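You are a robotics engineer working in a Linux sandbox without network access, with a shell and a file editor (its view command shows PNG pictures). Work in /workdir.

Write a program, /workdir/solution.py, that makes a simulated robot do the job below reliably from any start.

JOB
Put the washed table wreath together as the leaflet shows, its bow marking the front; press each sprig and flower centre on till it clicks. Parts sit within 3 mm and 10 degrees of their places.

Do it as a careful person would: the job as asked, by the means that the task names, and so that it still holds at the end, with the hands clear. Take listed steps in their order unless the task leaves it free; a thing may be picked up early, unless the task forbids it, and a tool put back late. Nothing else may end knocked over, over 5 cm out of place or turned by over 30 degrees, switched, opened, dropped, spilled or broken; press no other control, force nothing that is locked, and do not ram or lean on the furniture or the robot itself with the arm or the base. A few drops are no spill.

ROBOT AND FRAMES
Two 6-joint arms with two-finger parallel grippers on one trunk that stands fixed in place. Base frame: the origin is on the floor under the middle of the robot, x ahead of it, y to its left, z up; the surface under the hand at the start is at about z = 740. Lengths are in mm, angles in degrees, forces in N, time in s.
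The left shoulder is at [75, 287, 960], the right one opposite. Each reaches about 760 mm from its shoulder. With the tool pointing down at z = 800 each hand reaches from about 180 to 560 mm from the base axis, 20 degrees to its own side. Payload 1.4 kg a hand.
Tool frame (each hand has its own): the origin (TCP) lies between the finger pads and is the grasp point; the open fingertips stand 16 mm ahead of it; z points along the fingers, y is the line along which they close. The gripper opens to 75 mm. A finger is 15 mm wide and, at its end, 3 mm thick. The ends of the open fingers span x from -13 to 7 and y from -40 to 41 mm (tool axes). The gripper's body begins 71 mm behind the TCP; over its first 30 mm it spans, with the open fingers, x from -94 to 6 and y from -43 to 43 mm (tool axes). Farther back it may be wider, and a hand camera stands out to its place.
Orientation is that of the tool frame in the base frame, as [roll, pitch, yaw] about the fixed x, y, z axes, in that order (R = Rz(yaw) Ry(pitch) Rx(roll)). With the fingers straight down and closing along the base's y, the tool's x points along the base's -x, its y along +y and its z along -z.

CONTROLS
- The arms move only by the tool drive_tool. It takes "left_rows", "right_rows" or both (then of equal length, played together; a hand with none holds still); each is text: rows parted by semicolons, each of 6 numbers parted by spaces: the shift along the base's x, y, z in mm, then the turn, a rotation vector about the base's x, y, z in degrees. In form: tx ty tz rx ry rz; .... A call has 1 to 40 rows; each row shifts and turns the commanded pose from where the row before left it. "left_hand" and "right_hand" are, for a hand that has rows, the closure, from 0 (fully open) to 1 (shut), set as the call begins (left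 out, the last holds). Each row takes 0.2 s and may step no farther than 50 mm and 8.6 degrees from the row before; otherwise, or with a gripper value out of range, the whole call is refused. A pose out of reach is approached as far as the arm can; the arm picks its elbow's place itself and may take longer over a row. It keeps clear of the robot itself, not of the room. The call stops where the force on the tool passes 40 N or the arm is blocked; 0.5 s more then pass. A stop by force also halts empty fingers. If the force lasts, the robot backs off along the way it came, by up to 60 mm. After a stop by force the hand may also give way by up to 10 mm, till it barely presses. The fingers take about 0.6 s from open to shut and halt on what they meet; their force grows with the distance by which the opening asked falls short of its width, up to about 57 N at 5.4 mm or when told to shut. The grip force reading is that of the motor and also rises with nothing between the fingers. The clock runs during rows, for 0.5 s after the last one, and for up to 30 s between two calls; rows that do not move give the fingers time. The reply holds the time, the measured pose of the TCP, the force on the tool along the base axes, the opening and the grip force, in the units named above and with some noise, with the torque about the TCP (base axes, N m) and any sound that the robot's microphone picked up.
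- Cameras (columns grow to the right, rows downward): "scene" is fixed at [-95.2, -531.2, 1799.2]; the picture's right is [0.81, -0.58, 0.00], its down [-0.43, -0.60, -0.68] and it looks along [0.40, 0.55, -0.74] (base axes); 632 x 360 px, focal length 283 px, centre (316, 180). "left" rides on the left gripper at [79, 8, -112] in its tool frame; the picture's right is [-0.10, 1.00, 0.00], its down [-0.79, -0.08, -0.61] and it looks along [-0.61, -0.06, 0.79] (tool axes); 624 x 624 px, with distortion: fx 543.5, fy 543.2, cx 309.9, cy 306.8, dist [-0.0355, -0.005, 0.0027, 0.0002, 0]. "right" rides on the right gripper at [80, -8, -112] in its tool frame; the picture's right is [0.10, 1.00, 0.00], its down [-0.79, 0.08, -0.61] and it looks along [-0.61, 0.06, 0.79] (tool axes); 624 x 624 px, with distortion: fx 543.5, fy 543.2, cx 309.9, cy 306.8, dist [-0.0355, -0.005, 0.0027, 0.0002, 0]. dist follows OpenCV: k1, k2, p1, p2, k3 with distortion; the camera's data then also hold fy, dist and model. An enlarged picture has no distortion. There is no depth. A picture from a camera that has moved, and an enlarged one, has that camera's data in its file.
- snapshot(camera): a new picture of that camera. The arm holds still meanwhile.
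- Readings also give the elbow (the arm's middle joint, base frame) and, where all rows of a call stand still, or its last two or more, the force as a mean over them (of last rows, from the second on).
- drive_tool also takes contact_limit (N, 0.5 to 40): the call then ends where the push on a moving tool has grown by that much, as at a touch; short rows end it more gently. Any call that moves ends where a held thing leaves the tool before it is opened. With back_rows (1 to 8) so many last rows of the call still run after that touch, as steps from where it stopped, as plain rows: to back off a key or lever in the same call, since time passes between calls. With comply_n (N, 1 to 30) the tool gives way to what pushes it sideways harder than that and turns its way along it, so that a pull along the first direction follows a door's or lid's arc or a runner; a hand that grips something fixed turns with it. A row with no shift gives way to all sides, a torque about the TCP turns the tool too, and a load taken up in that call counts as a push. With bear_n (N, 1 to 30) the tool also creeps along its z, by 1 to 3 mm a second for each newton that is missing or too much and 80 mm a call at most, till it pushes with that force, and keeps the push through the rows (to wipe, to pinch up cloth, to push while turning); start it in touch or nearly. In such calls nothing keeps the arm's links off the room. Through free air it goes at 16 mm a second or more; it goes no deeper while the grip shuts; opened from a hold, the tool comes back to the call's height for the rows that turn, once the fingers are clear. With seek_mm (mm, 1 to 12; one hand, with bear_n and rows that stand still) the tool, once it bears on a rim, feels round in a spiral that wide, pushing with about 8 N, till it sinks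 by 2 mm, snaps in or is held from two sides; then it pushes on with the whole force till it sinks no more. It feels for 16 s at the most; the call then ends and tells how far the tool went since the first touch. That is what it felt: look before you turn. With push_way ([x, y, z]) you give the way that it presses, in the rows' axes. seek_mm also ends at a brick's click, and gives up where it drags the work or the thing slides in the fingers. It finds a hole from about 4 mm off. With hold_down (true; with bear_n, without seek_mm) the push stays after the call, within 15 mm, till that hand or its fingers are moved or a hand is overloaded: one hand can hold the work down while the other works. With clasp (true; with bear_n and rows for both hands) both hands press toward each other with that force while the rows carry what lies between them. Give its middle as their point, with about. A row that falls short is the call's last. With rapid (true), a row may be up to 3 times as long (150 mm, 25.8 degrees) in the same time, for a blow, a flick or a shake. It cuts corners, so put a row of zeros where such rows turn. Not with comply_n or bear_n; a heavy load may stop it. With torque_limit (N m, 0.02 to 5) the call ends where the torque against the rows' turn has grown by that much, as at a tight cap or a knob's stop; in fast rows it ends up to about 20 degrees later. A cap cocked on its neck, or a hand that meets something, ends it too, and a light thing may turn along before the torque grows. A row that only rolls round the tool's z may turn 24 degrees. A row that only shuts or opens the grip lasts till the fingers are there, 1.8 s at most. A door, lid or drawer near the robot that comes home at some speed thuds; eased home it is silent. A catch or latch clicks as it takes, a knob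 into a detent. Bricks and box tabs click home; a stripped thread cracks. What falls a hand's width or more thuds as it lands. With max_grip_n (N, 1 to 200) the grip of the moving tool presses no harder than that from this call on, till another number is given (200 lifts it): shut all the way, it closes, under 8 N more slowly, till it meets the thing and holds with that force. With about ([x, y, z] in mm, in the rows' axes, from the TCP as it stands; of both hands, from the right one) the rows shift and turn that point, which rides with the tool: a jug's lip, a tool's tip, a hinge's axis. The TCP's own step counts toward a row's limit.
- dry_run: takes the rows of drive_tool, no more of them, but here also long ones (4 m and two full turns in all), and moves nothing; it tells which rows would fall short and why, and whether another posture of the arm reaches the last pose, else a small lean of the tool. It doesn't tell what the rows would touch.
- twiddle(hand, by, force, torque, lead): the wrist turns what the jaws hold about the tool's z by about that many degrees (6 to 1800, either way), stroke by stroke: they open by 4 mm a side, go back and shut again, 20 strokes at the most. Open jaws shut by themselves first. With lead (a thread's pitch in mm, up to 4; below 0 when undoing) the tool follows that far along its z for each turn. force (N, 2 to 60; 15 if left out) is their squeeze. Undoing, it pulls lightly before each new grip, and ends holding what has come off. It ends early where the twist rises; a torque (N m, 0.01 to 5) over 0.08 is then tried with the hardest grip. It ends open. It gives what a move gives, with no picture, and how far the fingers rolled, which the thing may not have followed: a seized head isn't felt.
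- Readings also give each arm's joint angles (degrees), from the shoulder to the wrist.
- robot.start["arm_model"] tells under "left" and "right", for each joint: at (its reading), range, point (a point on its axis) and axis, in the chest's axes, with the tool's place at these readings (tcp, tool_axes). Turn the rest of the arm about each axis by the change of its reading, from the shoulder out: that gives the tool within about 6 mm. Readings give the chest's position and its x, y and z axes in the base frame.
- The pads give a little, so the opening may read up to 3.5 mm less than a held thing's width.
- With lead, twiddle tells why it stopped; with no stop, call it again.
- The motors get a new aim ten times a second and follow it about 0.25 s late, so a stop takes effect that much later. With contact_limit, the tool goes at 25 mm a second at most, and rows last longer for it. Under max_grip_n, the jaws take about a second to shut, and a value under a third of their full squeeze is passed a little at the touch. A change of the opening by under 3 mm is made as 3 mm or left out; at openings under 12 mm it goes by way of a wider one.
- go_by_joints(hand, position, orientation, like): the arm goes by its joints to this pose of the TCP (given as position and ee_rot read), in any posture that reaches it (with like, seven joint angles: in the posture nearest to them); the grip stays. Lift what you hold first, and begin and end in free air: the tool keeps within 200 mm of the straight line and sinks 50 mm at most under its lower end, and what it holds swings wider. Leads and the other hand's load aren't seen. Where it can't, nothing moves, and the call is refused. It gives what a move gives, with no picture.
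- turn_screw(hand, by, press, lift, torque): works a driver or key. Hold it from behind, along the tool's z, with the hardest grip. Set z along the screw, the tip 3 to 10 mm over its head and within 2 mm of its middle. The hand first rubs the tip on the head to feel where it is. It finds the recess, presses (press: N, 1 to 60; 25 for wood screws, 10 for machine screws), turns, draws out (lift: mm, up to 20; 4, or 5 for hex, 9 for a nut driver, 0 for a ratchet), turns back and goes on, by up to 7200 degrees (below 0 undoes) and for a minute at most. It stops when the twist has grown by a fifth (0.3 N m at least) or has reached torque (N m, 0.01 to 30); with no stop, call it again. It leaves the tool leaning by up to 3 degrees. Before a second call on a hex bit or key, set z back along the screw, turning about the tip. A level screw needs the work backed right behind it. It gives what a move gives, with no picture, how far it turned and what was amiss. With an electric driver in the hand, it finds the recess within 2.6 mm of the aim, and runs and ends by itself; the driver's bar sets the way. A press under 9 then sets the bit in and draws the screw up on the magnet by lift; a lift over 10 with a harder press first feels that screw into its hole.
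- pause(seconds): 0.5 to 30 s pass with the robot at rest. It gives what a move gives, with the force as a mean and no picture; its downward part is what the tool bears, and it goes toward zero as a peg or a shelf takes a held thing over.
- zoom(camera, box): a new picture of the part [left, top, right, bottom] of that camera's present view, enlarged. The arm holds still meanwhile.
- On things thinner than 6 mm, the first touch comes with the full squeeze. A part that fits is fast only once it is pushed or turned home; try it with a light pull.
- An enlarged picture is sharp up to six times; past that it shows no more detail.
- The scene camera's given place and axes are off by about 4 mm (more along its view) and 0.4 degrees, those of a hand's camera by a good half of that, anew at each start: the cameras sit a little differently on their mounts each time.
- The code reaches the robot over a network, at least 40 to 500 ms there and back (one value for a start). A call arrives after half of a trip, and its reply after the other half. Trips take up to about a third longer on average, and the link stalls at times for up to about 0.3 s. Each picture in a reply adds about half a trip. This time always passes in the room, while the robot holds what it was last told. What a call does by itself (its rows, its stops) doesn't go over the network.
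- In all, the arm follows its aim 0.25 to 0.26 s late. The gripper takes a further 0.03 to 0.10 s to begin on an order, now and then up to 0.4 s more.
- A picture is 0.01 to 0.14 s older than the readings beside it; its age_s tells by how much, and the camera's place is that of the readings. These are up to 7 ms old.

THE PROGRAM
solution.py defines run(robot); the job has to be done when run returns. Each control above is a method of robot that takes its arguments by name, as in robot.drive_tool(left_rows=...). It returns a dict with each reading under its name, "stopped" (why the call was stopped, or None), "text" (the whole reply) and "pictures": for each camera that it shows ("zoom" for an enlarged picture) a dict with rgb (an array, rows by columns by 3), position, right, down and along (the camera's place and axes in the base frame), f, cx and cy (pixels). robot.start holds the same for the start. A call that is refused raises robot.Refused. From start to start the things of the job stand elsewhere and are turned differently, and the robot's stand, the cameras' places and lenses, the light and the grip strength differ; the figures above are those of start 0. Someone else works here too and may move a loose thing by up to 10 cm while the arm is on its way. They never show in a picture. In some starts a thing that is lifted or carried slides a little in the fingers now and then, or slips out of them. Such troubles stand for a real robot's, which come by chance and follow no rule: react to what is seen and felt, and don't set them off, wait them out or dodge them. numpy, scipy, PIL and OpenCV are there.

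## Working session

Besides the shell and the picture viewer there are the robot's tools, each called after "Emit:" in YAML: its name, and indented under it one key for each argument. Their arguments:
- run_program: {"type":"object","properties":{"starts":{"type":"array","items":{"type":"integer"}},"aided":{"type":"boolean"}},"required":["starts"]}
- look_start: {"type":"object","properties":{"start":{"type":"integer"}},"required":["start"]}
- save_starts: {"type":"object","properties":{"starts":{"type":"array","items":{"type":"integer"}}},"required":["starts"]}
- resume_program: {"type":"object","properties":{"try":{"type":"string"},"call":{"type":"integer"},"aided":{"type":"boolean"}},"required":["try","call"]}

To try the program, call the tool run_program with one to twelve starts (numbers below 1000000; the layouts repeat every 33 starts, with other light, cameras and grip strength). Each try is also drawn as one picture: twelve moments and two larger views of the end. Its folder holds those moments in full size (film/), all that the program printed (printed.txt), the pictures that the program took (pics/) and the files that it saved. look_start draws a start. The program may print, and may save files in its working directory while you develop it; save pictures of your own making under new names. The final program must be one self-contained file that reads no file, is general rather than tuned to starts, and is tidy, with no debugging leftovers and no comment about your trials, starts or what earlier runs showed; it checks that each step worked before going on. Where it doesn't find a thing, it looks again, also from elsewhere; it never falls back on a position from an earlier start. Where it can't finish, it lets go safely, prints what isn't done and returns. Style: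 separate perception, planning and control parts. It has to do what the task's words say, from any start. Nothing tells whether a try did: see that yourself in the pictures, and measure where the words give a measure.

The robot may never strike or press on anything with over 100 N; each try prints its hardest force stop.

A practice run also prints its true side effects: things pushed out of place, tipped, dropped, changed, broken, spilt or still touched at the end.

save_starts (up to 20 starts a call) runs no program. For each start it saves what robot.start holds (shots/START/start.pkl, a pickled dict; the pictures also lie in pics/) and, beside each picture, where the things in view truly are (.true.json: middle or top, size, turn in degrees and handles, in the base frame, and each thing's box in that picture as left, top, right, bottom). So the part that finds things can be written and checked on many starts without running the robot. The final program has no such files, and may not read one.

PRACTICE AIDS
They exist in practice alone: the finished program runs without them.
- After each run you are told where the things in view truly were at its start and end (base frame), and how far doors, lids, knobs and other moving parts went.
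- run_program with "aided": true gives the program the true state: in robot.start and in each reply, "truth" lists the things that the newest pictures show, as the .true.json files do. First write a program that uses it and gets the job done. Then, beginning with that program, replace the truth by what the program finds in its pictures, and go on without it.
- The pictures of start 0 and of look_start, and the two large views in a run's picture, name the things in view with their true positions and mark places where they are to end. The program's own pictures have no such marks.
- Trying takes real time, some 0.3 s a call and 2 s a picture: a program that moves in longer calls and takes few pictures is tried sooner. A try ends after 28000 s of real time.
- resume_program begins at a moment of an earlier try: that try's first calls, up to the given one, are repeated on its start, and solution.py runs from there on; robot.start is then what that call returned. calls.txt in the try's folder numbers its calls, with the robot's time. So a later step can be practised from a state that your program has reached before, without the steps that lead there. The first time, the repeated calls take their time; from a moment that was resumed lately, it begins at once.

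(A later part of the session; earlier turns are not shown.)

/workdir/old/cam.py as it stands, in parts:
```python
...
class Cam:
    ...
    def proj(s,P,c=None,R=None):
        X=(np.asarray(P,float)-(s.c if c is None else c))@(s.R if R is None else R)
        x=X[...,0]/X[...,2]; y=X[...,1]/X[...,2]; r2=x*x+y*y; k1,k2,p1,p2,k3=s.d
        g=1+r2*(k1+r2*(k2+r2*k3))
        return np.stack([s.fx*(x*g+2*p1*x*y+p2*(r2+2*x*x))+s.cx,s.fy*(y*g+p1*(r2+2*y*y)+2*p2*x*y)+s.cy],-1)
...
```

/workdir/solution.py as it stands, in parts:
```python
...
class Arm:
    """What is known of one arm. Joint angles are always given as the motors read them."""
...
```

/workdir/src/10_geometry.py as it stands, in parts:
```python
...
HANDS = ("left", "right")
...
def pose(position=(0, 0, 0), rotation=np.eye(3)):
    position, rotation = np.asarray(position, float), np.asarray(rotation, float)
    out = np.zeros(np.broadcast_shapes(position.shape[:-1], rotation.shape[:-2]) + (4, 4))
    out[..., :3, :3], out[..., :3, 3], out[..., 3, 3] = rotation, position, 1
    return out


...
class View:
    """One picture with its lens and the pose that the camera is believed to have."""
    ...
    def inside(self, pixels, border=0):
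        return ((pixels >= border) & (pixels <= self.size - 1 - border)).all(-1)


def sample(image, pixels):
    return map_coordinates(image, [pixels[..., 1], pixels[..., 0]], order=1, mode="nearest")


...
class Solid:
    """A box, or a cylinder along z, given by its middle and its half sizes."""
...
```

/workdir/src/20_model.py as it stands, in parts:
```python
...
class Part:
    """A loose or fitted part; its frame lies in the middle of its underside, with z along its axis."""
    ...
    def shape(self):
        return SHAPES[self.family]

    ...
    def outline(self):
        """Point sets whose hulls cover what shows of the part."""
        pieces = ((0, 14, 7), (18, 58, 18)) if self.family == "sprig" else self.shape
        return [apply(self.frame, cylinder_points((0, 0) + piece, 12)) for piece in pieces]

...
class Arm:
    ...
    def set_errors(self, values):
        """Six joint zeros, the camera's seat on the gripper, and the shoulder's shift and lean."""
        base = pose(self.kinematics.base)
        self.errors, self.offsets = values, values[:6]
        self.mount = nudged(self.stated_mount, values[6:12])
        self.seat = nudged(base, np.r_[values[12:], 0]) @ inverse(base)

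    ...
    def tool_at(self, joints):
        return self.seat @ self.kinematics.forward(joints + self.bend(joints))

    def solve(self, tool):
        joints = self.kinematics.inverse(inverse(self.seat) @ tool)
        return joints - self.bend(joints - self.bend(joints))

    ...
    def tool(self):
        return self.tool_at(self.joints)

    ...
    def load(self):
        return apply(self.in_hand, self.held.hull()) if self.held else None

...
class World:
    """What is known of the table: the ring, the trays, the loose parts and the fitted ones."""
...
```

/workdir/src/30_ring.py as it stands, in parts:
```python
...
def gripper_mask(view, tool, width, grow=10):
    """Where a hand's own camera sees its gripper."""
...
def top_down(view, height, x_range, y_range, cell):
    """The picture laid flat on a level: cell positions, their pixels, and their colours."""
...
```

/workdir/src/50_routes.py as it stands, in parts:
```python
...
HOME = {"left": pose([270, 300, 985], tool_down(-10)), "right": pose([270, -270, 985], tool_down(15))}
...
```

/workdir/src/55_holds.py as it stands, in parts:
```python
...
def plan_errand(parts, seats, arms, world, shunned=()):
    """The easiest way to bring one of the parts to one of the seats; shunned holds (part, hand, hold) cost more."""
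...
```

```bash
cd /workdir; cat src/70_control.py src/80_job.py dev.py fake.py
```

```text
# ======================================================================================
# CONTROL: all calls to the robot
# ======================================================================================

class Servo:
    """The command that one arm has been given. Each joint trails it by its friction, so it is led by that much."""

    DRAG = np.array([0.25, 0.7, 0.45, 0.25, 0.35, 0.35])

    def __init__(self, arm):
        self.arm = arm
        self.restart()

    def restart(self):
        self.goal, self.lead, self.trim = self.arm.joints.copy(), np.zeros(6), np.zeros(6)
        self.aim = self.arm.kinematics.forward(self.goal)

    def row(self, joints):
        self.lead = np.clip(self.lead + 3 * (joints - self.goal), -self.DRAG, self.DRAG)
        self.goal = joints
        wanted = self.arm.kinematics.forward(joints + self.lead + self.trim)
        step = np.round(np.r_[wanted[:3, 3] - self.aim[:3, 3], to_rotvec(wanted[:3, :3] @ self.aim[:3, :3].T)], 1)
        self.aim = pose(self.aim[:3, 3] + step[:3], from_rotvec(step[3:]) @ self.aim[:3, :3])
        return " ".join(f"{value:.1f}" for value in step)

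    def learn(self, gain):
        """Take up a share of what the arm has come to rest off its goal."""
        self.trim = self.trim + gain * (self.goal - self.arm.joints)


class Driver:
    def __init__(self, robot, arms, world):
        self.robot, self.arms, self.world = robot, arms, world
        self.servos = {arm: Servo(arm) for arm in arms}
        self.lens = {arm: View(robot.start["pictures"][arm.hand]) for arm in arms}
        self.heard = ""

    def other(self, arm):
        return self.arms[1 - self.arms.index(arm)]

    def obstacles(self, arm, without=None):
        return self.world.solids(without) + self.other(arm).solids()

    def follow(self, arm, path, opening=None, **options):
        """Drive through the postures, one for each row. Tells whether the arm got through."""
        servo = self.servos[arm]
        if opening is not None:
            options[arm.hand + "_hand"] = float(np.clip(1 - opening / 75, 0, 1))
        for first in range(0, len(path), 40):
            rows = ";".join(servo.row(joints) for joints in path[first:first + 40])
            reply = self.robot.drive_tool(**{arm.hand + "_rows": rows}, **options)
            for each in self.arms:
                each.take_in(reply)
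            self.heard += str(reply.get("heard", ""))
            if reply["stopped"] or "out of reach" in reply["text"]:
                servo.restart()
                return False
        return True

    def glide(self, arm, stations, pace=1.0):
        """Postures for a smooth run through the stations, starting and ending slowly."""
        fine = [self.servos[arm].goal[None]]
        for station in stations:
            fine.append(joint_line(fine[-1][-1], station, 1.0))
        fine = np.vstack(fine)
        tools = arm.tool_at(fine)
        shift = norm(np.diff(tools[:, :3, 3], axis=0))
        swing = norm(to_rotvec(tools[1:, :3, :3] @ np.swapaxes(tools[:-1, :3, :3], 1, 2)))
        effort = np.r_[0, np.cumsum(np.max([shift / 34, swing / 6.2, np.abs(np.diff(fine, axis=0)).max(1) / 6.5], 0) / pace)]
        steps = np.ones(int(np.ceil(effort[-1])) + 3)
        steps[:2], steps[-2:] = steps[:2] * (0.35, 0.7), steps[-2:] * (0.6, 0.25)
        marks = np.cumsum(steps) / steps.sum() * effort[-1]
        return np.stack([np.interp(marks, effort, column) for column in fine.T], -1)

    def go(self, arm, goal, opening=None):
        """Move through free air to a posture."""
        for _ in range(3):
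            path = self.glide(arm, plan_route(arm, goal, self.obstacles(arm)), 0.75 if arm.held else 1.0)
            if self.follow(arm, np.vstack([path, goal]), opening):
                off = np.abs(arm.joints - goal).max()
                self.servos[arm].learn(0.25 if off < 2.5 else 1.0)
                if off < 2.5:
                    return
        raise NoWay(f"the {arm.hand} arm didn't get where it was sent")

    def go_home(self, arm):
        home = arm.solve(HOME[arm.hand])
        if travel(arm.joints, home) > 4:
            self.go(arm, home)

    def line(self, arm, tool, step=8.0, **options):
        """Move the tool straight to a pose. Tells whether it got through."""
        start = arm.tool_at(self.servos[arm].goal)
        swing = norm(to_rotvec(tool[:3, :3] @ start[:3, :3].T))
        path = arm.solve(between(start, tool, int(np.ceil(max(norm(tool[:3, 3] - start[:3, 3]) / step, swing / 3, 1)))))
        reachable = np.cumprod(arm.margin(path) > 0).sum()
        return bool(reachable) and self.follow(arm, path[:reachable], **options) and reachable == len(path)

    def grip(self, arm, opening, force=200):
        self.follow(arm, [self.servos[arm].goal] * 5, opening, max_grip_n=force)

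    def look(self, arm, target=None, span=0.0):
        """A picture from the hand's camera; with a target, enlarged to show that many millimetres around it."""
        if target is None:
            reply = self.robot.snapshot(camera=arm.hand)
        else:
            lens = self.lens[arm]
            lens.pose = arm.tool @ arm.mount
            half = np.clip(span * lens.scale(target) / 2, 52, lens.size.min() / 2)
            middle = np.clip(lens.project(target), half, lens.size - half)
            reply = self.robot.zoom(camera=arm.hand, box=[int(value) for value in np.r_[middle - half, middle + half]])
        view = View(next(iter(reply["pictures"].values())))
        view.arm, view.joints = arm, arm.kinematics.inverse(view.stated @ inverse(arm.stated_mount))
        view.pose = arm.tool_at(view.joints) @ arm.mount
        view.hidden = gripper_mask(view, arm.tool_at(view.joints), arm.width)
        return view


# ======================================================================================
# THE JOB
# ======================================================================================

class Job:
    def __init__(self, robot):
        self.arms = [Arm(robot.start, hand) for hand in HANDS]
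        self.world = World()
        self.driver = Driver(robot, self.arms, self.world)

    def find_ring(self):
        """Look round with both hands till the ring shows, and fit its pegs."""
        for aim in ([440, 50, RING_TOP], [440, 200, RING_TOP], [440, -120, RING_TOP], [580, 50, RING_TOP], [320, 50, RING_TOP]):
            for arm in self.arms:
                target = np.array(aim, float)
                for _ in range(2):
                    joints, cameras = viewpoints(arm, target, (340, 400), self.driver.obstacles(arm), rows=(-110,), gap=40)
                    if not len(joints):
                        break
                    self.driver.go(arm, joints[np.argmin(travel(joints, arm.solve(HOME[arm.hand])) - elevation(cameras, target))])
                    view = self.driver.look(arm)
                    middle, score = spot_ring(view, view.hidden)
                    fit = fit_ring(view, pose(middle), 30, np.arange(0, 90, 3)) if score > 0.4 else None
                    if fit:
                        self.driver.go_home(arm)
                        return pose(apply(fit[0], RING_TOP * Z) * [1, 1, 0], turn(Z, bearing(fit[0][:3, 0])))
                    if score < 0.3:
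                        break
                    target = middle + RING_TOP * Z
                self.driver.go_home(arm)
        raise NoWay("the ring wasn't found")

    def measure_ring(self):
        """See the ring from many sides: that gives its place, its bow, and what is off in each arm."""
        ring, sightings, votes = self.find_ring(), [], np.zeros(4)
        self.world.ring, self.world.room = ring, room_solids(ring)
        for arm in self.arms:
            for joints in in_short_order(arm.joints, varied_views(arm, ring, self.driver.obstacles(arm), 7)):
                self.driver.go(arm, joints)
                view = self.driver.look(arm)
                fit = fit_ring(view, ring) or fit_ring(view, ring, 100, np.arange(-12, 13, 3))
                if fit:
                    sightings.append((arm, view.joints, inverse(view.pose) @ fit[0]))
                    votes += bow_votes(view, fit[0])
                    ring, misfits = calibrate(self.arms, sightings, ring)
            self.driver.go_home(arm)
        self.world.ring = ring @ pose(rotation=turn(Z, 90 * votes.argmax()))
        print("ring", self.world.ring[:2, 3], bearing(self.world.ring[:3, 0]), votes, misfits)

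    def survey(self, arm, xs, ys, most):
        x, y = grid(np.arange(*xs, 25.0), np.arange(*ys, 25.0))
        cells = np.c_[x, y, np.full(len(x), 755.0)]
        views = []
        for joints in covering_views(arm, cells, self.driver.obstacles(arm), most):
            self.driver.go(arm, joints)
            views.append(self.driver.look(arm))
        return views

    def work(self):
        for arm in self.arms:
            self.driver.go_home(arm)
        self.measure_ring()
        x, y = self.world.ring[:2, 3]
        self.survey(self.arms[0], (x - 190, x + 300), (y + 140, y + 530), 8)
        self.driver.go_home(self.arms[0])
        self.survey(self.arms[1], (x - 190, x + 280), (y - 560, y - 140), 8)
        self.driver.go_home(self.arms[1])


def room_solids(ring):
    frame = pose(ring[:3, 3])
    return [box_solid(frame, (215, 600), (-260, 200), (740, 1040)), box_solid(frame, (-900, 600), (-900, -585), (740, 1400))]


def run(robot):
    Job(robot).work()


# ---- development hooks (not part of the final program)
import pickle, time, traceback
np.set_printoptions(precision=1, suppress=True, linewidth=200)
DEV = dict(views=[], calls=[], notes=[])
class Spy:
    def __init__(s, robot): s.robot = robot; s.start = robot.start; s.Refused = robot.Refused; s.n = 0; s.truth = robot.start.get('truth')
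    def __getattr__(s, name):
        def call(**kw):
            r = getattr(s.robot, name)(**kw); s.n += 1; s.last = r
            if r.get('truth'): s.truth = r['truth']
            ex = {k: v for k, v in r.items() if k not in ('stopped', 'text', 'time_s', 'truth', 'pictures', 'stops so far') and not k.startswith(('left_', 'right_', 'chest')) and 'joints allow' not in k}
            if name == 'drive_tool' and (ex or r['stopped']): print('   ! call', s.n, str(ex or r['stopped'])[:230])
            DEV['calls'].append((s.n, name, {k: v for k, v in r.items() if k not in ('pictures', 'truth', 'text')}))
            return r
        return call
_look = Driver.look
def look(self, arm, *a, **k):
    v = _look(self, arm, *a, **k)
    pic = dict(next(iter(self.robot.last['pictures'].values()))); pic['rgb'] = cv2.imencode('.png', np.ascontiguousarray(pic['rgb']))[1]
    DEV['views'].append(dict(n=self.robot.n, who=traceback.extract_stack()[-2].name, hand=arm.hand, pic=pic, pose=v.pose, joints=v.joints, truth=self.robot.last.get('truth'),
        arms={x.hand: dict(tool=x.tool, joints=x.joints, width=x.width, held=x.held and x.held.kind, in_hand=x.in_hand) for x in self.arms}, ring=self.world.ring,
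        loose=[(p.kind, p.frame) for p in self.world.loose], fitted=[(p.kind, p.frame) for p in self.world.fitted]))
    return v
Driver.look = look
_init = Job.__init__
def init(self, robot): _init(self, robot); DEV['job'] = self
Job.__init__ = init
_run = run
def run(robot):
    t = time.process_time()
    try: _run(Spy(robot))
    finally:
        job = DEV.pop('job'); st = dict(robot.start)
        DEV.update(start=st, cal={a.hand: (a.offsets, a.mount_error) for a in job.arms}, ring=job.world.ring)
        pickle.dump(DEV, open('log.pkl', 'wb')); print('cpu', round(time.process_time() - t), 'views', len(DEV['views']))
"""Offline helpers."""
import pickle,glob,time,sys
for f in sorted(glob.glob('/workdir/src/*.py')): exec(compile(open(f).read(),f,'exec'))
np.set_printoptions(precision=1,suppress=True,linewidth=200)
def load(path):
    D=pickle.load(open(path if path.endswith('pkl') else glob.glob('/workdir/runs/'+path+'*/log.pkl')[0],'rb'))
    arms={h:Arm(D['start'],h) for h in HANDS}
    for h in HANDS: arms[h].offsets,arms[h].mount_error=D['cal'][h]
    D['arms']=arms
    return D
def view_of(D,e):
    p=dict(e['pic']); p['rgb']=cv2.imdecode(p['rgb'],1); v=View(p); a=D['arms'][e['hand']]
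    v.arm,v.joints=a,e['joints']; v.pose=a.tool_at(v.joints)@a.mount; v.hidden=gripper_mask(v,a.tool_at(v.joints),e['arms'][e['hand']]['width']); return v
def tile(ims,cols,w=620,out='/tmp/m1.png'):
    ims=[cv2.resize(np.ascontiguousarray(i),(w,int(w*ims[0].shape[0]/ims[0].shape[1])),interpolation=cv2.INTER_AREA) for i in ims]
    while len(ims)%cols: ims.append(0*ims[0])
    cv2.imwrite(out,np.vstack([np.hstack(ims[i:i+cols]) for i in range(0,len(ims),cols)])[...,::-1])
def whites(D):
    out={}
    for h in HANDS:
        cs=[]
        for e in D['views']:
            if e['who']=='measure_ring' and e['hand']==h:
                v=view_of(D,e)
                px=v.project(apply(D['ring'],50*heading(np.arange(0,360,5.))+745*Z)); ok=v.inside(px)&(sample(v.hidden.astype(np.uint8),px)==0)
                cs.append(np.median(np.stack([sample(v.rgb[...,c].astype(float),px[ok]) for c in range(3)],1),0))
        out[h]=np.median(cs,0)
    return out
PAL=np.array([(0,0,0),(70,70,90),(150,100,50),(200,200,200),(255,240,170),(255,200,0),(255,120,180),(130,60,255),(255,0,0),(0,255,255),(120,220,0),(0,90,50)],np.uint8)
_load=load
def load(path):
    D=_load(path)
    W=D.get('white') or whites(D)
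    for h in HANDS: D['arms'][h].white=W[h]
    return D
def mosaic(views,level,xr,yr):
    import warnings; warnings.simplefilter('ignore'); st=[]
    for v in views:
        cells,px,flat=top_down(v,level,xr,yr,1.0)
        ok=v.inside(px)&(sample(v.hidden,px)==0); f=flat/v.arm.white*200; f[~ok]=np.nan; st.append(f)
    return np.clip(np.nan_to_num(np.nanmedian(st,0)),0,255).astype(np.uint8)
def draw_part(im,proj,p,col=(255,0,255)):
    if p.upright: cv2.polylines(im,[np.round(proj(apply(p.frame,cylinder_points((0,0,p.length/2,p.length/2,p.shape[-1][2] if p.family!='candle' else 25))[:16]))*16).astype(np.int32)],True,col,1,cv2.LINE_AA,4)
    else:
        for pts in p.outline(): cv2.polylines(im,[np.round(cv2.convexHull(proj(pts).astype(np.float32))*16).astype(np.int32)],True,col,1,cv2.LINE_AA,4)

def load(path):
    path=path if path.endswith('pkl') else glob.glob('/workdir/runs/'+path+'*/log.pkl')[0]
    D=pickle.load(open(path,'rb')); arms=D['arms']={h:Arm(D['start'],h) for h in HANDS}
    for h in HANDS: arms[h].set_errors(D['cal'][h]); arms[h].white=D['white'][h]
    return D
```

```bash
cd /workdir; cat src/30_ring.py src/35_colour.py
```

```text
# ======================================================================================
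# PERCEPTION: outlines, the ring, and the arms' calibration on it
# ======================================================================================

def fill_hulls(view, point_sets):
    mask = np.zeros(view.rgb.shape[:2], np.uint8)
    for points in point_sets:
        hull = cv2.convexHull(view.project(points).astype(np.float32))
        cv2.fillConvexPoly(mask, np.round(np.clip(hull, -9000, 9000) * 16).astype(np.int32), 1, shift=4)
    return mask


def gripper_mask(view, tool, width, grow=10):
    """Where a hand's own camera sees its gripper."""
    parts = [corners for side in (-1, 1) for corners in finger_corners(width, side)]
    parts.append(np.array([(x, y, z) for x in (-60, 6) for y in (-70, 70) for z in (-95, -68)], float))
    mask = fill_hulls(view, [apply(tool, corners) for corners in parts])
    reach = int(grow * view.focal[0] / 540)
    return cv2.distanceTransform(1 - mask, cv2.DIST_L2, 3) <= reach


def cylinder_outline(view, frame, cylinders, step=2.0):
    """Points (in the frame) on the joint outline of upright cylinders, and its normals in the picture."""
    eye = apply(inverse(frame), view.eye)
    points, tangents, outwards = [], [], []
    for x, y, low, high, radius in cylinders:
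        toward, distance = bearing(eye - [x, y, 0]), np.hypot(eye[0] - x, eye[1] - y)
        half = np.degrees(np.arccos(min(1.0, radius / max(distance, 1e-6))))
        count = int(np.clip(4 * radius / step + 1, 4, 40))
        spread = (np.arange(count) + 0.5) / count
        far, near = toward + half + (360 - 2 * half) * spread, toward - half + 2 * half * spread
        rims = [(far if eye[2] > high else near, high), (near if eye[2] > low else far, low)]
        for angles, level in rims if distance > radius else [(360 * spread, high if eye[2] > high else low)]:
            points.append(radius * heading(angles) + [x, y, level])
            tangents.append(heading(angles + 90))
            outwards.append(heading(angles))
        count = int((high - low) / step)
        for angle in (toward - half, toward + half) if distance > 2 * radius and count else ():
            levels = low + (high - low) * (np.arange(count) + 0.5) / count
            points.append(radius * heading(angle) + [x, y, 0] + levels[:, None] * Z)
            tangents.append(np.tile(Z, (count, 1)))
            outwards.append(np.tile(heading(angle), (count, 1)))
    points, tangents, outwards = map(np.vstack, (points, tangents, outwards))
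    pixels = view.project(apply(frame, points))
    along = view.project(apply(frame, points + 0.1 * tangents)) - pixels
    normals = unit(along[:, ::-1] * [1, -1])
    normals *= np.sign((normals * (view.project(apply(frame, points + 0.1 * outwards)) - pixels)).sum(1))[:, None]
    covered = fill_hulls(view, [apply(frame, cylinder_points(c, 24)) for c in cylinders])
    free = view.inside(pixels, 8) & (sample(covered, pixels + 3 * normals) == 0)
    return points[free], normals[free]


def find_edges(strength, member, pixels, normals, reach, least, blur=1.0):
    """Along each normal, where the strength falls most on leaving the member mask."""
    steps = np.arange(-reach - 2 * blur, reach + 2.01 * blur, 0.5 * blur)
    line = pixels[:, None] + steps[None, :, None] * normals[:, None]
    values, inside = sample(strength, line), sample(member, line) > 0.5
    fall, steps = values[:, :-4] - values[:, 4:], steps[2:-2]
    usable = fall * (inside[:, :-4] | np.c_[inside[:, :2], inside[:, :-6]])
    best = np.clip((usable * np.exp(-0.5 * (steps / (1.2 * reach))**2)).argmax(1), 1, len(steps) - 2)
    rows = np.arange(len(pixels))
    before, at, after = fall[rows, best - 1], fall[rows, best], fall[rows, best + 1]
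    fine = np.clip(0.5 * (before - after) / np.minimum(before - 2 * at + after, -1e-6), -1, 1) * 0.5 * blur
    return pixels + (steps[best] + fine)[:, None] * normals, usable[rows, best] > least


def peg_colour(view):
    """How much greener than red each pixel is, and which pixels have the pegs' green."""
    red, green, blue = cv2.split(cv2.GaussianBlur(view.rgb.astype(np.float32), (0, 0), 0.7))
    return green - red, ((green > 1.15 * red + 3) & (green > 1.3 * blue + 3)).astype(np.float32)


def fit_cylinders(view, frame, cylinders, colour, reaches, slack):
    """The frame moved till the cylinders' outline lies on the coloured edges; slack is how far each
    of its six freedoms may be off. Also gives the edges found and the share of the outline that matched."""
    strength, member = colour
    pivot = pose(np.mean([(c[0], c[1], c[3]) for c in cylinders], axis=0))
    start, change = frame @ pivot, np.zeros(6)
    for reach in reaches:
        points, normals = cylinder_outline(view, frame, cylinders)
        if len(points) < 6:
            return frame, None, 0.0
        edges, found = find_edges(strength, member, view.project(apply(frame, points)), normals, reach, 5.0)
        if found.sum() < 6:
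            return frame, None, 0.0
        points, normals, edges = points[found], normals[found], edges[found]

        def misfit(six):
            moved = nudged(start, six * slack) @ inverse(pivot)
            across = ((view.project(apply(moved, points)) - edges) * normals).sum(1)
            return np.r_[np.sign(across) * np.sqrt(np.log1p((4 * across / reach)**2)), six]
        change = least_squares(misfit, change, method="lm").x
        frame = nudged(start, change * slack) @ inverse(pivot)
    close = np.abs(((view.project(apply(frame, points)) - edges) * normals).sum(1)) < 0.4 * reaches[-1]
    return frame, (points[close], normals[close], edges[close]), close.sum() / len(found)


def top_down(view, height, x_range, y_range, cell):
    """The picture laid flat on a level: cell positions, their pixels, and their colours."""
    xs, ys = np.arange(*x_range, cell), np.arange(*y_range, cell)
    cells = np.stack(np.meshgrid(xs, ys, [height], indexing="ij"), -1)[:, :, 0]
    pixels = view.project(cells).astype(np.float32)
    pixels[((cells - view.eye) @ view.pose[:3, 2]) < 20] = -99
    return cells, pixels, cv2.remap(view.rgb, pixels, None, cv2.INTER_LINEAR)


def spot_ring(view, hidden):
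    """The middle of the dark ring on its pale plate, and how well it matches (0 to 1)."""
    cell = 3.0
    cells, pixels, flat = top_down(view, 757.0, (100, 800), (-400, 500), cell)
    seen = view.inside(pixels) & (sample(hidden.astype(np.uint8), pixels) == 0)
    pale = np.log(flat[..., 2].astype(np.float32) + 12)
    span = np.arange(-42, 43) * cell
    radius = np.hypot(span[:, None], span[None])
    bright = ((radius > 36) & (radius < 64)) | ((radius > 110) & (radius < 118)) | (radius < 22)
    dark = (radius > 76) & (radius < 100)

    def total(image, kernel):
        return cv2.filter2D((image * seen).astype(np.float32), -1, kernel.astype(np.float32), borderType=cv2.BORDER_CONSTANT)
    counts = [np.maximum(total(np.ones_like(pale), k), 1) for k in (bright, dark)]
    means = [total(pale, k) / n for k, n in zip((bright, dark), counts)]
    spread = sum(total(pale**2, k) / n - m**2 for k, n, m in zip((bright, dark), counts, means)) / 2
    gap = np.maximum(means[0] - means[1], 0) / 2
    score = gap**2 / (gap**2 + spread + 0.01) * np.minimum(1, np.minimum(counts[0] / bright.sum(), counts[1] / dark.sum()) / 0.55)
    best = np.unravel_index(score.argmax(), score.shape)
    return cells[best] * [1, 1, 0], float(score[best])


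def match_pegs(view, ring, colour, pegs, shift, spins):
    """Coarse search: the ring's pose that lays most of the pegs on green."""
    points = np.array([(x, y, level) for i in pegs for x, y, low, high, _ in peg_cylinders(i) for level in [(low + high) / 2]])
    between = np.array([turn(Z, 15) @ PEGS[i] + RING_TOP * Z for i in pegs])
    distance = cv2.distanceTransform((colour[1] == 0).astype(np.uint8), cv2.DIST_L2, 3)
    steps = np.arange(-shift, shift + 1, 3)
    offsets = np.stack(np.meshgrid(steps, steps), -1).reshape(-1, 2)
    toward = unit(view.eye - apply(ring, RING_TOP * Z))
    best = (np.inf,)
    for spin in spins:
        for nearer in (-12, 0, 12):
            trial = shifted(ring @ pose(rotation=turn(Z, spin)), nearer * toward)
            pixels = np.round(view.project(apply(trial, np.vstack([points, between])))[None] + offsets[:, None]).astype(int)
            seen = view.inside(pixels)
            pixels = np.clip(pixels, 0, view.size - 1)
            gaps = distance[pixels[..., 1], pixels[..., 0]]
            cost = np.where(seen, np.minimum(gaps, 12), 9)[:, :len(points)].sum(1) + 6 * (seen & (gaps < 1))[:, len(points):].sum(1)
            if cost.min() < best[0]:
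                best = (cost.min(), trial, offsets[cost.argmin()])
    _, trial, offset = best
    swing = view.pose @ pose(rotation=from_rotvec(np.degrees([-offset[1], offset[0], 0] / view.focal[0])))
    wanted = view.project(apply(trial, points)) + offset
    trial = swing @ inverse(view.pose) @ trial @ pose(RING_TOP * Z)
    fine = least_squares(lambda six: np.r_[(view.project(apply(nudged(trial, six), points - RING_TOP * Z)) - wanted).ravel(), 3 * six[3:5]],
                         np.zeros(6), method="lm").x
    return nudged(trial, fine) @ pose(-RING_TOP * Z)


def fit_ring(view, ring, shift=60, spins=np.arange(-8, 9, 2), pegs=range(12)):
    """The ring's pose as this picture shows it, with the matched edges; None if it isn't seen well."""
    colour = peg_colour(view)
    cylinders = [c for i in pegs for c in peg_cylinders(i)]
    ring = match_pegs(view, ring, colour, pegs, shift, spins)
    ring, edges, share = fit_cylinders(view, ring, cylinders, colour, (10, 6, 4, 3, 2.5), np.array([30, 30, 30, 8, 8, 8.0]))
    if edges is None or share < 0.5 or len(edges[0]) < 150:
        return None
    return ring, edges


def bow_votes(view, ring):
    """How much red lies where the bow would be, for each quarter turn of the ring."""
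    red, green, blue = cv2.split(cv2.GaussianBlur(view.rgb.astype(np.float32), (0, 0), 1.0))
    mask = ((red > 2.2 * green) & (red > 1.9 * blue) & (red > 30)).astype(np.float32)
    patch = np.array([(x, y, z) for x in (104, 108, 112) for y in np.arange(-16, 17, 2) for z in (758, 762, 766)], float)
    pixels = [view.project(apply(ring @ pose(rotation=turn(Z, 90 * k)), patch)) for k in range(4)]
    return np.array([(sample(mask, p) * view.inside(p)).mean() for p in pixels])


def calibrate(arms, sightings, ring):
    """Fit the arms' errors and the ring's place to sightings of (arm, joints, ring as seen from the camera).
    Gives the ring and each sighting's misfit."""
    probes = np.vstack([PEGS[::3] + PEG_TOP * Z, [[0, 0, 860.0]]])
    groups = [(arm, *map(np.array, zip(*[s[1:] for s in sightings if s[0] is arm]))) for arm in arms if any(s[0] is arm for s in sightings)]

    def unpack(values):
        for arm, own in zip(arms, values[:34].reshape(2, 17)):
            arm.set_errors(own)
        return ring @ pose([values[34], values[35], 0], turn(Z, values[36]))

    def gaps(values):
        placed = apply(unpack(values), probes)
        return np.concatenate([apply(arm.tool_at(joints) @ arm.mount @ seen, probes) - placed for arm, joints, seen in groups])

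    expected = np.r_[np.tile([0.5, 0.6, 0.5, 2, 1.5, 3, 1.5, 1.5, 2, 0.15, 0.15, 0.15, 8, 3, 2.5, 0.2, 1.0], 2), 100, 100, 30]
    values = least_squares(lambda v: np.r_[gaps(v).ravel() / 0.6, v / expected], np.zeros(37), loss="soft_l1", f_scale=2.0).x
    return unpack(values), np.sqrt((gaps(values)**2).sum(-1).mean(-1))


# ======================================================================================
# PERCEPTION: colours
# ======================================================================================

COLOURS = ("unseen", "other", "wood", "grey", "cream", "amber", "yellow", "pink", "purple", "red", "tube", "leaf", "dark")
CODE = {name: code for code, name in enumerate(COLOURS)}


def plate_colour(view, ring):
    """The colour of the plate inside the ring, which serves as this camera's white."""
    pixels = view.project(apply(ring, 50 * heading(np.arange(0, 360, 5.0)) + TRAY_Z * Z))
    pixels = pixels[view.inside(pixels) & (sample(view.hidden, pixels) == 0)]
    return np.array([np.median(sample(view.rgb[..., channel], pixels)) for channel in range(3)], float)


def chroma(view, blur=0.8):
    """Per pixel, as logarithms and against the camera's white: red over green, blue over green, brightness."""
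    red, green, blue = cv2.split(np.log((cv2.GaussianBlur(view.rgb.astype(np.float32), (0, 0), blur) / view.arm.white + 0.022).astype(np.float32)))
    return red - green, blue - green, np.maximum(np.maximum(red, green), blue)


def label_colours(view):
    """For each pixel, the code of its colour."""
    red, blue, light = chroma(view, 0.8 * max(1.0, view.focal[0] / 1100))
    tests = {
        "grey": (red > -0.16) & (red < 0.12) & (blue > -0.07) & (blue < 0.25) & (light > -1.3),
        "cream": (red > -0.03) & (red < 0.17) & (blue <= -0.07) & (blue > -0.5) & (light > -1.5),
        "amber": (red > 0.1) & (red < 0.5) & (blue < -0.42),
        "wood": (red > 0.1) & (red < 0.45) & (np.abs(blue + 1.35 * red) < 0.11 + 0.1 * red) & (light > -1.6),
        "yellow": (red > 0.1) & (red < 0.5) & (blue < -0.55 - 0.7 * red),
        "red": (red > 0.55) & (blue > -0.22),
        "pink": (red > 0.3) & (blue > 0.24 * red + 0.02),
        "purple": (blue > 0.3) & (blue > 1.3 * red) & (red > 0),
        "dark": ((red < -0.27) & (light < -0.8)) | ((red < -0.12) & (light < -2.0)),
        "leaf": (red < -0.1 - 0.13 * (blue + 0.4)) & (red < 0.05) & (blue < -0.36) & (blue < 0.95 * red - 0.05),
        "tube": (red < -0.16 + 0.21 * blue) & (blue < 0.95 * red - 0.05) & (blue > -1.15) & (light > -1.7),
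    }
    labels = np.full(red.shape, CODE["other"], np.uint8)
    for name, passed in tests.items():
        labels[passed] = CODE[name]
    tube = (labels == CODE["tube"]).astype(np.uint8)
    speck = cv2.getStructuringElement(cv2.MORPH_ELLIPSE, (2 * int(view.focal[0] / 200) + 1,) * 2)
    labels[tube > cv2.morphologyEx(tube, cv2.MORPH_OPEN, speck)] = CODE["leaf"]
    labels[view.hidden] = CODE["unseen"]
    return labels


class Evidence:
    """The colours in a few pictures, to be asked about points in space."""

    def __init__(self, views, blur=1.2):
        self.views, self.blur = views, blur
        self.labels = [label_colours(view) for view in views]
        self.masks = {}

    def mask(self, index, names):
        if (index, names) not in self.masks:
            found = np.array([name in names for name in COLOURS], np.float32)[self.labels[index]]
            self.masks[index, names] = cv2.GaussianBlur(found, (0, 0), self.blur * self.views[index].focal[0] / 300)
        return self.masks[index, names]

    def count(self, points, names):
        """For points (rows, columns, 3): in how many pictures they have these colours, and in how many they show."""
        hits, seen = np.zeros((2,) + points.shape[:-1], np.float32)
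        for index, view in enumerate(self.views):
            pixels = view.project(points).astype(np.float32)
            hits += cv2.remap(self.mask(index, names), pixels, None, cv2.INTER_LINEAR)
            seen += cv2.remap(self.mask(index, COLOURS[1:]), pixels, None, cv2.INTER_LINEAR)
        return hits, seen

    def share(self, points, names):
        hits, seen = self.count(points, names)
        return hits / (seen + 0.15)

    def mean_share(self, points, names):
        hits, seen = self.count(points, names)
        return hits.mean(1) / (seen.mean(1) + 0.12)

    def without(self, parts):
        """The same evidence, with what these parts cover counted as unseen."""
        rest = copy(self)
        hulls = [points for part in parts for points in part.outline()]
        rest.labels = [np.where(fill_hulls(view, hulls), CODE["unseen"], labels) for view, labels in zip(self.views, self.labels)]
        rest.masks = {}
        return rest
```

```bash
cd /workdir; cat src/40_parts.py; python3 -c "
import pickle
W=pickle.load(open('worlds.pkl','rb'));w=W[33]
for k,v in w.items(): print(k,type(v), len(v) if hasattr(v,'__len__') else '')
print(w['room'][:3])
"
```

```text
# ======================================================================================
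# PERCEPTION: the loose parts, the trays, and what else stands on the table
# ======================================================================================

def hoops(*rings, count=8):
    """Points on circles, each given as (height, radius)."""
    return np.vstack([radius * heading((np.arange(count) + k / 2) * 360.0 / count) + height * Z for k, (height, radius) in enumerate(rings)])


FOLIAGE = hoops((19, 15), (24, 6), (28, 17), (37, 17), (40, 6), (46, 14), (54, 8))
TUBE = hoops((2, 4.5), (8, 4.5), count=5)
PETALS = hoops((4, 12), (4, 18), (4, 22), count=12)
GROUND = ("wood", "grey", "cream")
OWN_COLOURS = {"leaf": ("leaf", "tube"), "berry": ("dark", "red"), "pink": ("pink",), "purple": ("purple",),
               "centre": ("yellow",), "candle": ("amber", "yellow")}

# What each part looks like: points in its frame, their colours, and their weight.
LOOKS = {
    "leaf": [(FOLIAGE, OWN_COLOURS["leaf"], 0.8), (hoops((66, 8)), OWN_COLOURS["leaf"], -0.05)],
    "berry": [(FOLIAGE, OWN_COLOURS["berry"], 0.8), (hoops((56, 5)), ("red",), 0.2)],
    "pink": [(PETALS, ("pink",), 1.0), (hoops((4, 30), count=12), ("pink",), -0.4)],
    "purple": [(PETALS, ("purple",), 1.0), (hoops((4, 30), count=12), ("purple",), -0.4)],
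    "centre": [(hoops((2, 7), (8, 8), (14, 7)), ("yellow",), 1.1), (hoops((4, 20), count=12), COLOURS[1:], -0.6),
               (hoops((4, 20), count=12), GROUND, 0.6)],
    "candle": [(hoops((96, 2), (101, 2), count=4), OWN_COLOURS["candle"], 0.7), (hoops((90, 17), (90, 22), count=10), ("cream", "grey"), 0.25),
               (hoops((90, 15), count=10), OWN_COLOURS["candle"], -0.8), (hoops((25, 18), (50, 18), (75, 18)), ("cream",), 0.3)],
}

# How each part can rest: the tilt of its axis, and the height of its middle over the floor.
RESTS = {"sprig": ((0, 30.5), (90, 15.5)), "flower": ((0, 14.0), (0, 4.0)), "centre": ((0, 8.0),), "candle": ((0, 53.5),)}


def resting_frames(family, values):
    """Frames from rows of: the middle's x, y and z, the axis' bearing, and its tilt."""
    rotation = turn(Z, values[..., 3]) @ turn(Y, values[..., 4])
    return pose(values[..., :3] - rotation[..., 2] * SHAPES[family][-1][1] / 2, rotation)


def likeness(evidence, kind, frames):
    """How well a part in each of these frames would explain the pictures (up to about 1)."""
    total = sum(weight * evidence.mean_share(apply(frames, points), names) for points, names, weight in LOOKS[kind])
    if FAMILY[kind] == "sprig":
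        total += np.where(frames[:, 2, 2] > 0.7, 0.08, 0.35 * evidence.mean_share(apply(frames, TUBE), ("tube",)))
    return total


def climb(score, start, spread, rounds=7, count=70):
    """The values near the start that score best, found by sampling ever more narrowly."""
    rng, best, spread = np.random.default_rng(0), np.array(start, float), np.array(spread, float)
    for _ in range(rounds):
        steps = rng.normal(size=(count // 2, len(best))) * spread
        trials = best + np.vstack([steps, -steps, 0 * best])
        best = trials[np.argsort(score(trials))[-count // 9:]].mean(0)
        spread *= 0.72
    return best, float(score(best[None])[0])


def fit_part(evidence, kind, near, floor, reach=12.0):
    """The best way for such a part to rest near this spot, and its likeness."""
    family, found = FAMILY[kind], []
    for tilt, height in RESTS[family]:
        def score(values):
            strain = ((values[:, 2] - floor - height) / 3)**2 + ((values[:, 4] - tilt) / 5)**2
            return likeness(evidence, kind, resting_frames(family, values)) - 0.01 * strain
        steps = np.linspace(-reach, reach, 5)
        trials = np.stack(grid(near[0] + steps, near[1] + steps, [floor + height], np.arange(0, 360, 20) if tilt else [0], [tilt]), 1)
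        values, worth = climb(score, trials[score(trials).argmax()], (4, 4, 2, 10 * bool(tilt), 3 * bool(tilt)))
        found.append((worth, Part(kind, resting_frames(family, values))))
    worth, part = max(found, key=lambda pair: pair[0])
    return part, worth


def level_cells(area, cell, height):
    return np.stack(np.meshgrid(np.arange(*area[0], cell), np.arange(*area[1], cell), [height], indexing="ij"), -1)[:, :, 0]


def apart(part, others):
    """Whether the part can lie where it does, given the others."""
    return all(norm(part.middle - other.middle) > 0.85 * (part.radius + other.radius) for other in others)


def heat_map(evidence, kind, cells):
    """For each cell of the floor, how much it looks as if such a part were there."""
    def share(level, names, size):
        return cv2.blur(evidence.share(cells + level * Z, names), (size, size))
    own = OWN_COLOURS[kind]
    if kind == "candle":
        return share(98, own, 2) * share(90, ("cream", "grey"), 13)
    if kind == "centre":
        return share(6, own, 4) * share(0, GROUND, 15)
    return share(10, own, 11) if FAMILY[kind] == "flower" else np.maximum(share(14, own, 9), share(40, own, 9))


def find_parts(evidence, wanted, area, world):
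    """The likeliest parts in the area (ranges of x and y), at most the wanted number of each kind."""
    cells, found = level_cells(area, 3.0, TRAY_Z), []
    for kind, count in wanted.items():
        heat, fits, radius = heat_map(evidence, kind, cells), [], SHAPES[FAMILY[kind]][-1][2]
        while count and heat.max() > 0.25 and len(fits) < 2 * count + 5:
            near = cells[np.unravel_index(heat.argmax(), heat.shape)]
            part, worth = fit_part(evidence, kind, near, world.floor(near), 18.0 if FAMILY[kind] == "sprig" else 6.0)
            heat[(norm((cells - near)[..., :2]) < radius + 6) | (norm((cells - part.middle)[..., :2]) < radius + 12)] = 0
            fits.append((worth, part))
        kept = []
        for worth, part in sorted(fits, key=lambda pair: -pair[0]):
            if worth > 0.5 and len(kept) < count and apart(part, kept + world.fitted):
                kept.append(part)
        found += kept
        if kind == "candle":
            evidence = evidence.without(kept)
    return [refit(evidence, part, found, world.floor(part.middle))[0] if part.family == "sprig" else part for part in found]


def refit(evidence, part, others, floor, reach=12.0):
    """The part fitted anew, without being misled by its neighbours."""
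    near = [other for other in others if other is not part and norm(other.middle - part.middle) < 100]
    return fit_part(evidence.without(near), part.kind, part.middle, floor, reach)


def rectangle(half, step=12.0):
    """Points along a rectangle's sides, without its corners."""
    x, y = (np.arange(-size + 18, size - 17, step) for size in half)
    return np.array([(a, side * half[1], 0) for a in x for side in (-1, 1)] + [(side * half[0], b, 0) for b in y for side in (-1, 1)])


def find_tray(evidence, area):
    """The frame of the grey tray in the area, or None."""
    def score(values, band):
        frames = pose(values[:, :3], turn(Z, values[:, 3]))
        inner, outer = apply(frames, rectangle(TRAY_HALF - band)), apply(frames, rectangle(TRAY_HALF + band))
        return evidence.mean_share(inner, ("grey", "cream")) - evidence.mean_share(outer, ("grey", "cream")) / 2 + evidence.mean_share(outer, ("wood",)) / 2

    cells = level_cells(area, 6.0, RIM_TOP)
    grey = evidence.share(cells, ("grey", "cream")) - evidence.share(cells, ("wood",))
    trials = []
    for yaw in np.arange(0, 180, 4):
        kernel = np.zeros((71, 71), np.float32)
        for band in (-9, 9):
            spots = np.round(rectangle(TRAY_HALF + band, 5.0) @ turn(Z, yaw).T / 6).astype(int) + 35
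            kernel[spots[:, 0], spots[:, 1]] = -np.sign(band)
        fit = cv2.filter2D(grey, -1, kernel / np.abs(kernel).sum(), borderType=cv2.BORDER_CONSTANT)
        trials.append((fit.max(), np.r_[cells[np.unravel_index(fit.argmax(), fit.shape)], yaw]))
    values = climb(lambda v: score(v, 5.0), max(trials, key=lambda pair: pair[0])[1], (5, 5, 3, 2), 5)[0]
    values, worth = climb(lambda v: score(v, 2.0), values, (2, 2, 2, 0.7), 5)
    return pose(values[:3] * [1, 1, 0], turn(Z, values[3])) if worth > 0.55 else None


def find_clutter(evidence, area, world):
    """Where the table is bare, and columns for all that stands on it and is not known."""
    cell = 10.0
    cells = level_cells(area, cell, TABLE_Z)
    wood, seen = evidence.count(cells, ("wood",))
    flat = cells.reshape(-1, 3)
    known = np.min([solid.distance(flat) for solid in world.floors()[1:] + world.fixtures() + world.part_solids()], 0).reshape(wood.shape) < 30
    foreign = (seen > 0.5) & (wood < 0.25 * seen) & (wood < 0.9) & ~known & (cells[..., 0] > world.ring[0, 3] - 100)
    foreign = cv2.morphologyEx(foreign.astype(np.uint8), cv2.MORPH_OPEN, np.ones((3, 3), np.uint8), borderType=cv2.BORDER_REPLICATE) > 0
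    heights = np.zeros(wood.shape)
    for level in np.arange(0.0, 270, 30):
        foreign &= evidence.count(cells + level * Z, ("wood",))[0] < 0.9
        heights[foreign] = level + 30
    columns = []
    for i, j in np.ndindex(len(cells) // 2, cells.shape[1] // 2):
        height = heights[2 * i:2 * i + 2, 2 * j:2 * j + 2].max()
        if height:
            columns.append(Solid(pose(cells[2 * i, 2 * j] + [5, 5, height / 2]), (10, 10, height / 2)))
    return flat[((wood > 0.8 * seen) & (seen > 0.9)).ravel()], columns
ring <class 'numpy.ndarray'> 4
trays <class 'list'> 2
pegs <class 'list'> 12
bare <class 'numpy.ndarray'> 3322
room <class 'list'> 203
loose <class 'list'> 17
start <class 'dict'> 25
cal <class 'dict'> 2
[(array([550.88393373, 514.72409425, 740.        ]), array([ 570.88393373,  534.72409425, 1010.        ])), (array([550.88393373, 534.72409425, 740.        ]), array([ 570.88393373,  554.72409425, 1010.        ])), (array([550.88393373, 554.72409425, 740.        ]), array([ 570.88393373,  574.72409425, 1010.        ]))]
```

View /workdir/start0/pics/000_scene.png

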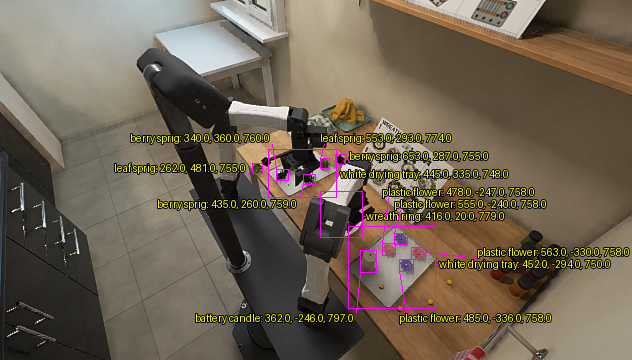

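```bash
cd /workdir; cat > fake.py <<'EOF'
"""Offline helpers."""
import pickle,glob,time,sys
for f in sorted(glob.glob('/workdir/src/*.py')): exec(compile(open(f).read(),f,'exec'))
np.set_printoptions(precision=1,suppress=True,linewidth=200)
def load(path):
    path=path if path.endswith('pkl') else glob.glob('/workdir/runs/'+path+'*/log.pkl')[0]
    D=pickle.load(open(path,'rb')); arms=D['arms']={h:Arm(D['start'],h) for h in HANDS}
    for h in HANDS: arms[h].set_errors(D['cal'][h]); arms[h].white=D['white'][h]
    return D
def view_of(D,e):
    p=dict(e['pic']); p['rgb']=cv2.imdecode(p['rgb'],1); v=View(p); a=D['arms'][e['hand']]
    v.arm,v.joints=a,e['joints']; v.tool=a.tool_at(v.joints); v.pose=v.tool@a.mount; v.hidden=gripper_mask(v,v.tool,e['arms'][e['hand']]['width']); return v
def tile(ims,cols,w=620,out='/tmp/m1.png'):
    ims=[cv2.resize(np.ascontiguousarray(i),(w,int(w*ims[0].shape[0]/ims[0].shape[1])),interpolation=cv2.INTER_AREA) for i in ims]
    while len(ims)%cols: ims.append(0*ims[0])
    cv2.imwrite(out,np.vstack([np.hstack(ims[i:i+cols]) for i in range(0,len(ims),cols)])[...,::-1])
PAL=np.array([(0,0,0),(70,70,90),(150,100,50),(200,200,200),(255,240,170),(255,160,0),(255,255,0),(255,120,180),(130,60,255),(255,0,0),(0,255,255),(120,220,0),(0,90,50)],np.uint8)
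def mosaic(views,level,xr,yr):
    import warnings; warnings.simplefilter('ignore'); st=[]
    for v in views:
        cells,px,flat=top_down(v,level,xr,yr,1.0)
        ok=v.inside(px)&(sample(v.hidden,px)==0); f=flat/v.arm.white*200; f[~ok]=np.nan; st.append(f)
    return np.clip(np.nan_to_num(np.nanmedian(st,0)),0,255).astype(np.uint8)
def draw_part(im,proj,p,col=(255,0,255)):
    for pts in p.outline(): cv2.polylines(im,[np.round(cv2.convexHull(proj(pts).astype(np.float32))*16).astype(np.int32)],True,col,1,cv2.LINE_AA,4)
def world_of(s):
    w=pickle.load(open('/workdir/worlds.pkl','rb'))[s]; W=World(); W.ring=w['ring']; W.trays=w['trays']; W.tray_pegs=w['pegs']; W.bare=w['bare']; W.surveyed=True
    W.room=[Solid(pose((a+b)/2),(b-a)/2) for a,b in w['room']]; W.loose=[Part(k,f) for k,f in w['loose']]
    arms=[Arm(w['start'],h) for h in HANDS]
    for a in arms: a.set_errors(w['cal'][a.hand]); a.joints=a.solve(HOME[a.hand])
    return W,arms
EOF
cat > /tmp/plan1.py <<'EOF'
exec(open('/workdir/fake.py').read())
def hs(h): return f"h{h.height:.0f}p{h.pitch}"+(f"L{h.lean}" if h.lean else "")
for s in map(int,sys.argv[1:]):
    W,arms=world_of(s); print('start',s,len(W.room))
    for step in W.steps:
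        n=0
        while any(not x.filled for x in step) and n<8:
            n+=1
            seats=[x for x in step if not x.filled]; parts=[p for p in W.loose if p.kind in {x.kind for x in seats}]
            t=time.time()
            try: e=plan_errand(parts,seats,arms,W)
            except NoWay as ex: print('  NOWAY',ex,[(p.middle,p.axis) for p in parts]); break
            print(f"  {time.time()-t:4.1f}s",e.part.kind,e.part.middle,'up' if e.part.upright else 'ly',e.pick.arm.hand[0],hs(e.pick.hold),f"{e.pick.cost:.0f} o{e.pick.opening}",[hs(m.hold) for m in e.meetings],e.put.arm.hand[0],hs(e.put.hold),f"{e.put.cost:.0f}",'STAGE' if e.seat is None else '')
            if e.seat: e.seat.filled=True; W.loose.remove(e.part)
            else: e.part.frame=e.spot
EOF
python3 /tmp/plan1.py 33 34
```

```text
start 33 203
   0.1s candle [ 359.3 -245.4  797.5] up r h64p15 0 o65 [] r h64p15 3 
   3.7s berry [433.  260.8 759.3] ly l h22p-90 1 o47 ['h49p15'] r h49p15 3 
   1.4s berry [421.9 312.6 759.7] ly l h22p-105 2 o47 ['h49p30'] r h49p30 3 
   0.8s berry [653.7 284.1 755.7] ly l h22p-75 8 o41 ['h49p15'] r h49p15 3 
   0.4s berry [337.6 360.3 759.8] ly l h22p-75 12 o41 ['h49p15'] r h49p15 3 
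   1.6s leaf [555.5 291.3 774.9] up l h49p15 0 o47 [] l h49p15 3 
   0.7s leaf [411.5 378.1 774.8] up l h49p15 0 o47 [] l h49p15 3 
   2.0s leaf [263.8 485.7 755.1] ly l h49p75 0 o47 ['h22p-120', 'h49p0'] l h49p0 3 
   0.8s leaf [484.7 349.2 758.6] ly l h49p-45 1 o47 ['h22p-150', 'h49p45'] l h49p45 4 
   0.5s purple [ 486.  -338.2  757.5] up r h-1p12 0 o63 [] r h-1p12 3 
   0.3s pink [ 564.1 -331.7  757.4] up r h-1p12 0 o63 [] r h-1p12 3 
   0.2s purple [ 556.3 -241.8  758.1] up r h-0p24 1 o63 [] r h-0p24 4 
   0.1s pink [ 477.7 -248.1  757.9] up r h-0p24 1 o63 [] r h-0p24 5 
   0.4s centre [ 453.8 -485.4  747. ] up r h5p12 0 o33 [] r h5p12 5 
   0.2s centre [ 349.  -341.1  750.6] up r h5p12 0 o33 [] r h5p12 5 
   0.1s centre [ 571.1 -479.8  747.7] up r h5p24 1 o33 [] r h5p24 5 
   0.1s centre [ 345.5 -435.5  747.2] up r h5p24 1 o33 [] r h5p24 5 
start 34 118
   0.0s candle [ 325.1 -272.3  796. ] up r h64p0 0 o65 [] r h64p0 3 
   1.5s berry [555.5 374.7 774.6] up l h49p15 0 o47 [] l h49p15 3 
   1.4s berry [475.  327.7 759.6] ly l h22p-90 0 o47 ['h49p15'] r h49p15 3 
   1.0s berry [338.1 344.9 759.6] ly l h22p-105 1 o47 ['h49p15'] r h49p15 3 
   0.6s berry [530.1 252.  759.7] ly l h22p-90 6 o47 ['h49p30'] r h49p30 3 
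   1.7s leaf [341.4 291.2 774.8] up l h49p15 0 o47 [] l h49p15 3 
   1.2s leaf [442.8 257.8 760.4] ly l h22p-90 2 o47 ['h49p45'] r h49p45 3 
   0.6s leaf [399.6 343.3 758.9] ly l h22p120 2 o47 ['h49p45'] r h49p45 3 
   0.7s leaf [684.3 296.9 755.6] ly l h49p-45 1 o47 ['h22p-150', 'h49p30'] l h49p30 3 
   0.5s pink [ 474.6 -270.1  758.8] up r h-2p0 0 o63 [] r h-2p0 3 
   0.3s purple [ 474.3 -360.6  758.9] up r h-2p0 0 o63 [] r h-2p0 3 
   0.2s pink [ 552.8 -360.2  759. ] up r h-1p12 0 o63 [] r h-1p12 3 
   0.1s purple [ 552.5 -270.3  758.8] up r h-0p24 1 o63 [] r h-0p24 4 
   0.3s centre [ 400.8 -375.1  752.1] up r h4p0 0 o33 [] r h4p0 5 
   0.2s centre [ 444.  -464.9  748.7] up r h4p0 0 o33 [] r h4p0 5 
   0.1s centre [ 611.6 -315.1  749.4] up r h5p24 1 o33 [] r h5p24 5 
   0.1s centre [ 598.  -446.1  749.1] up r h5p24 1 o33 [] r h5p24 5 
```

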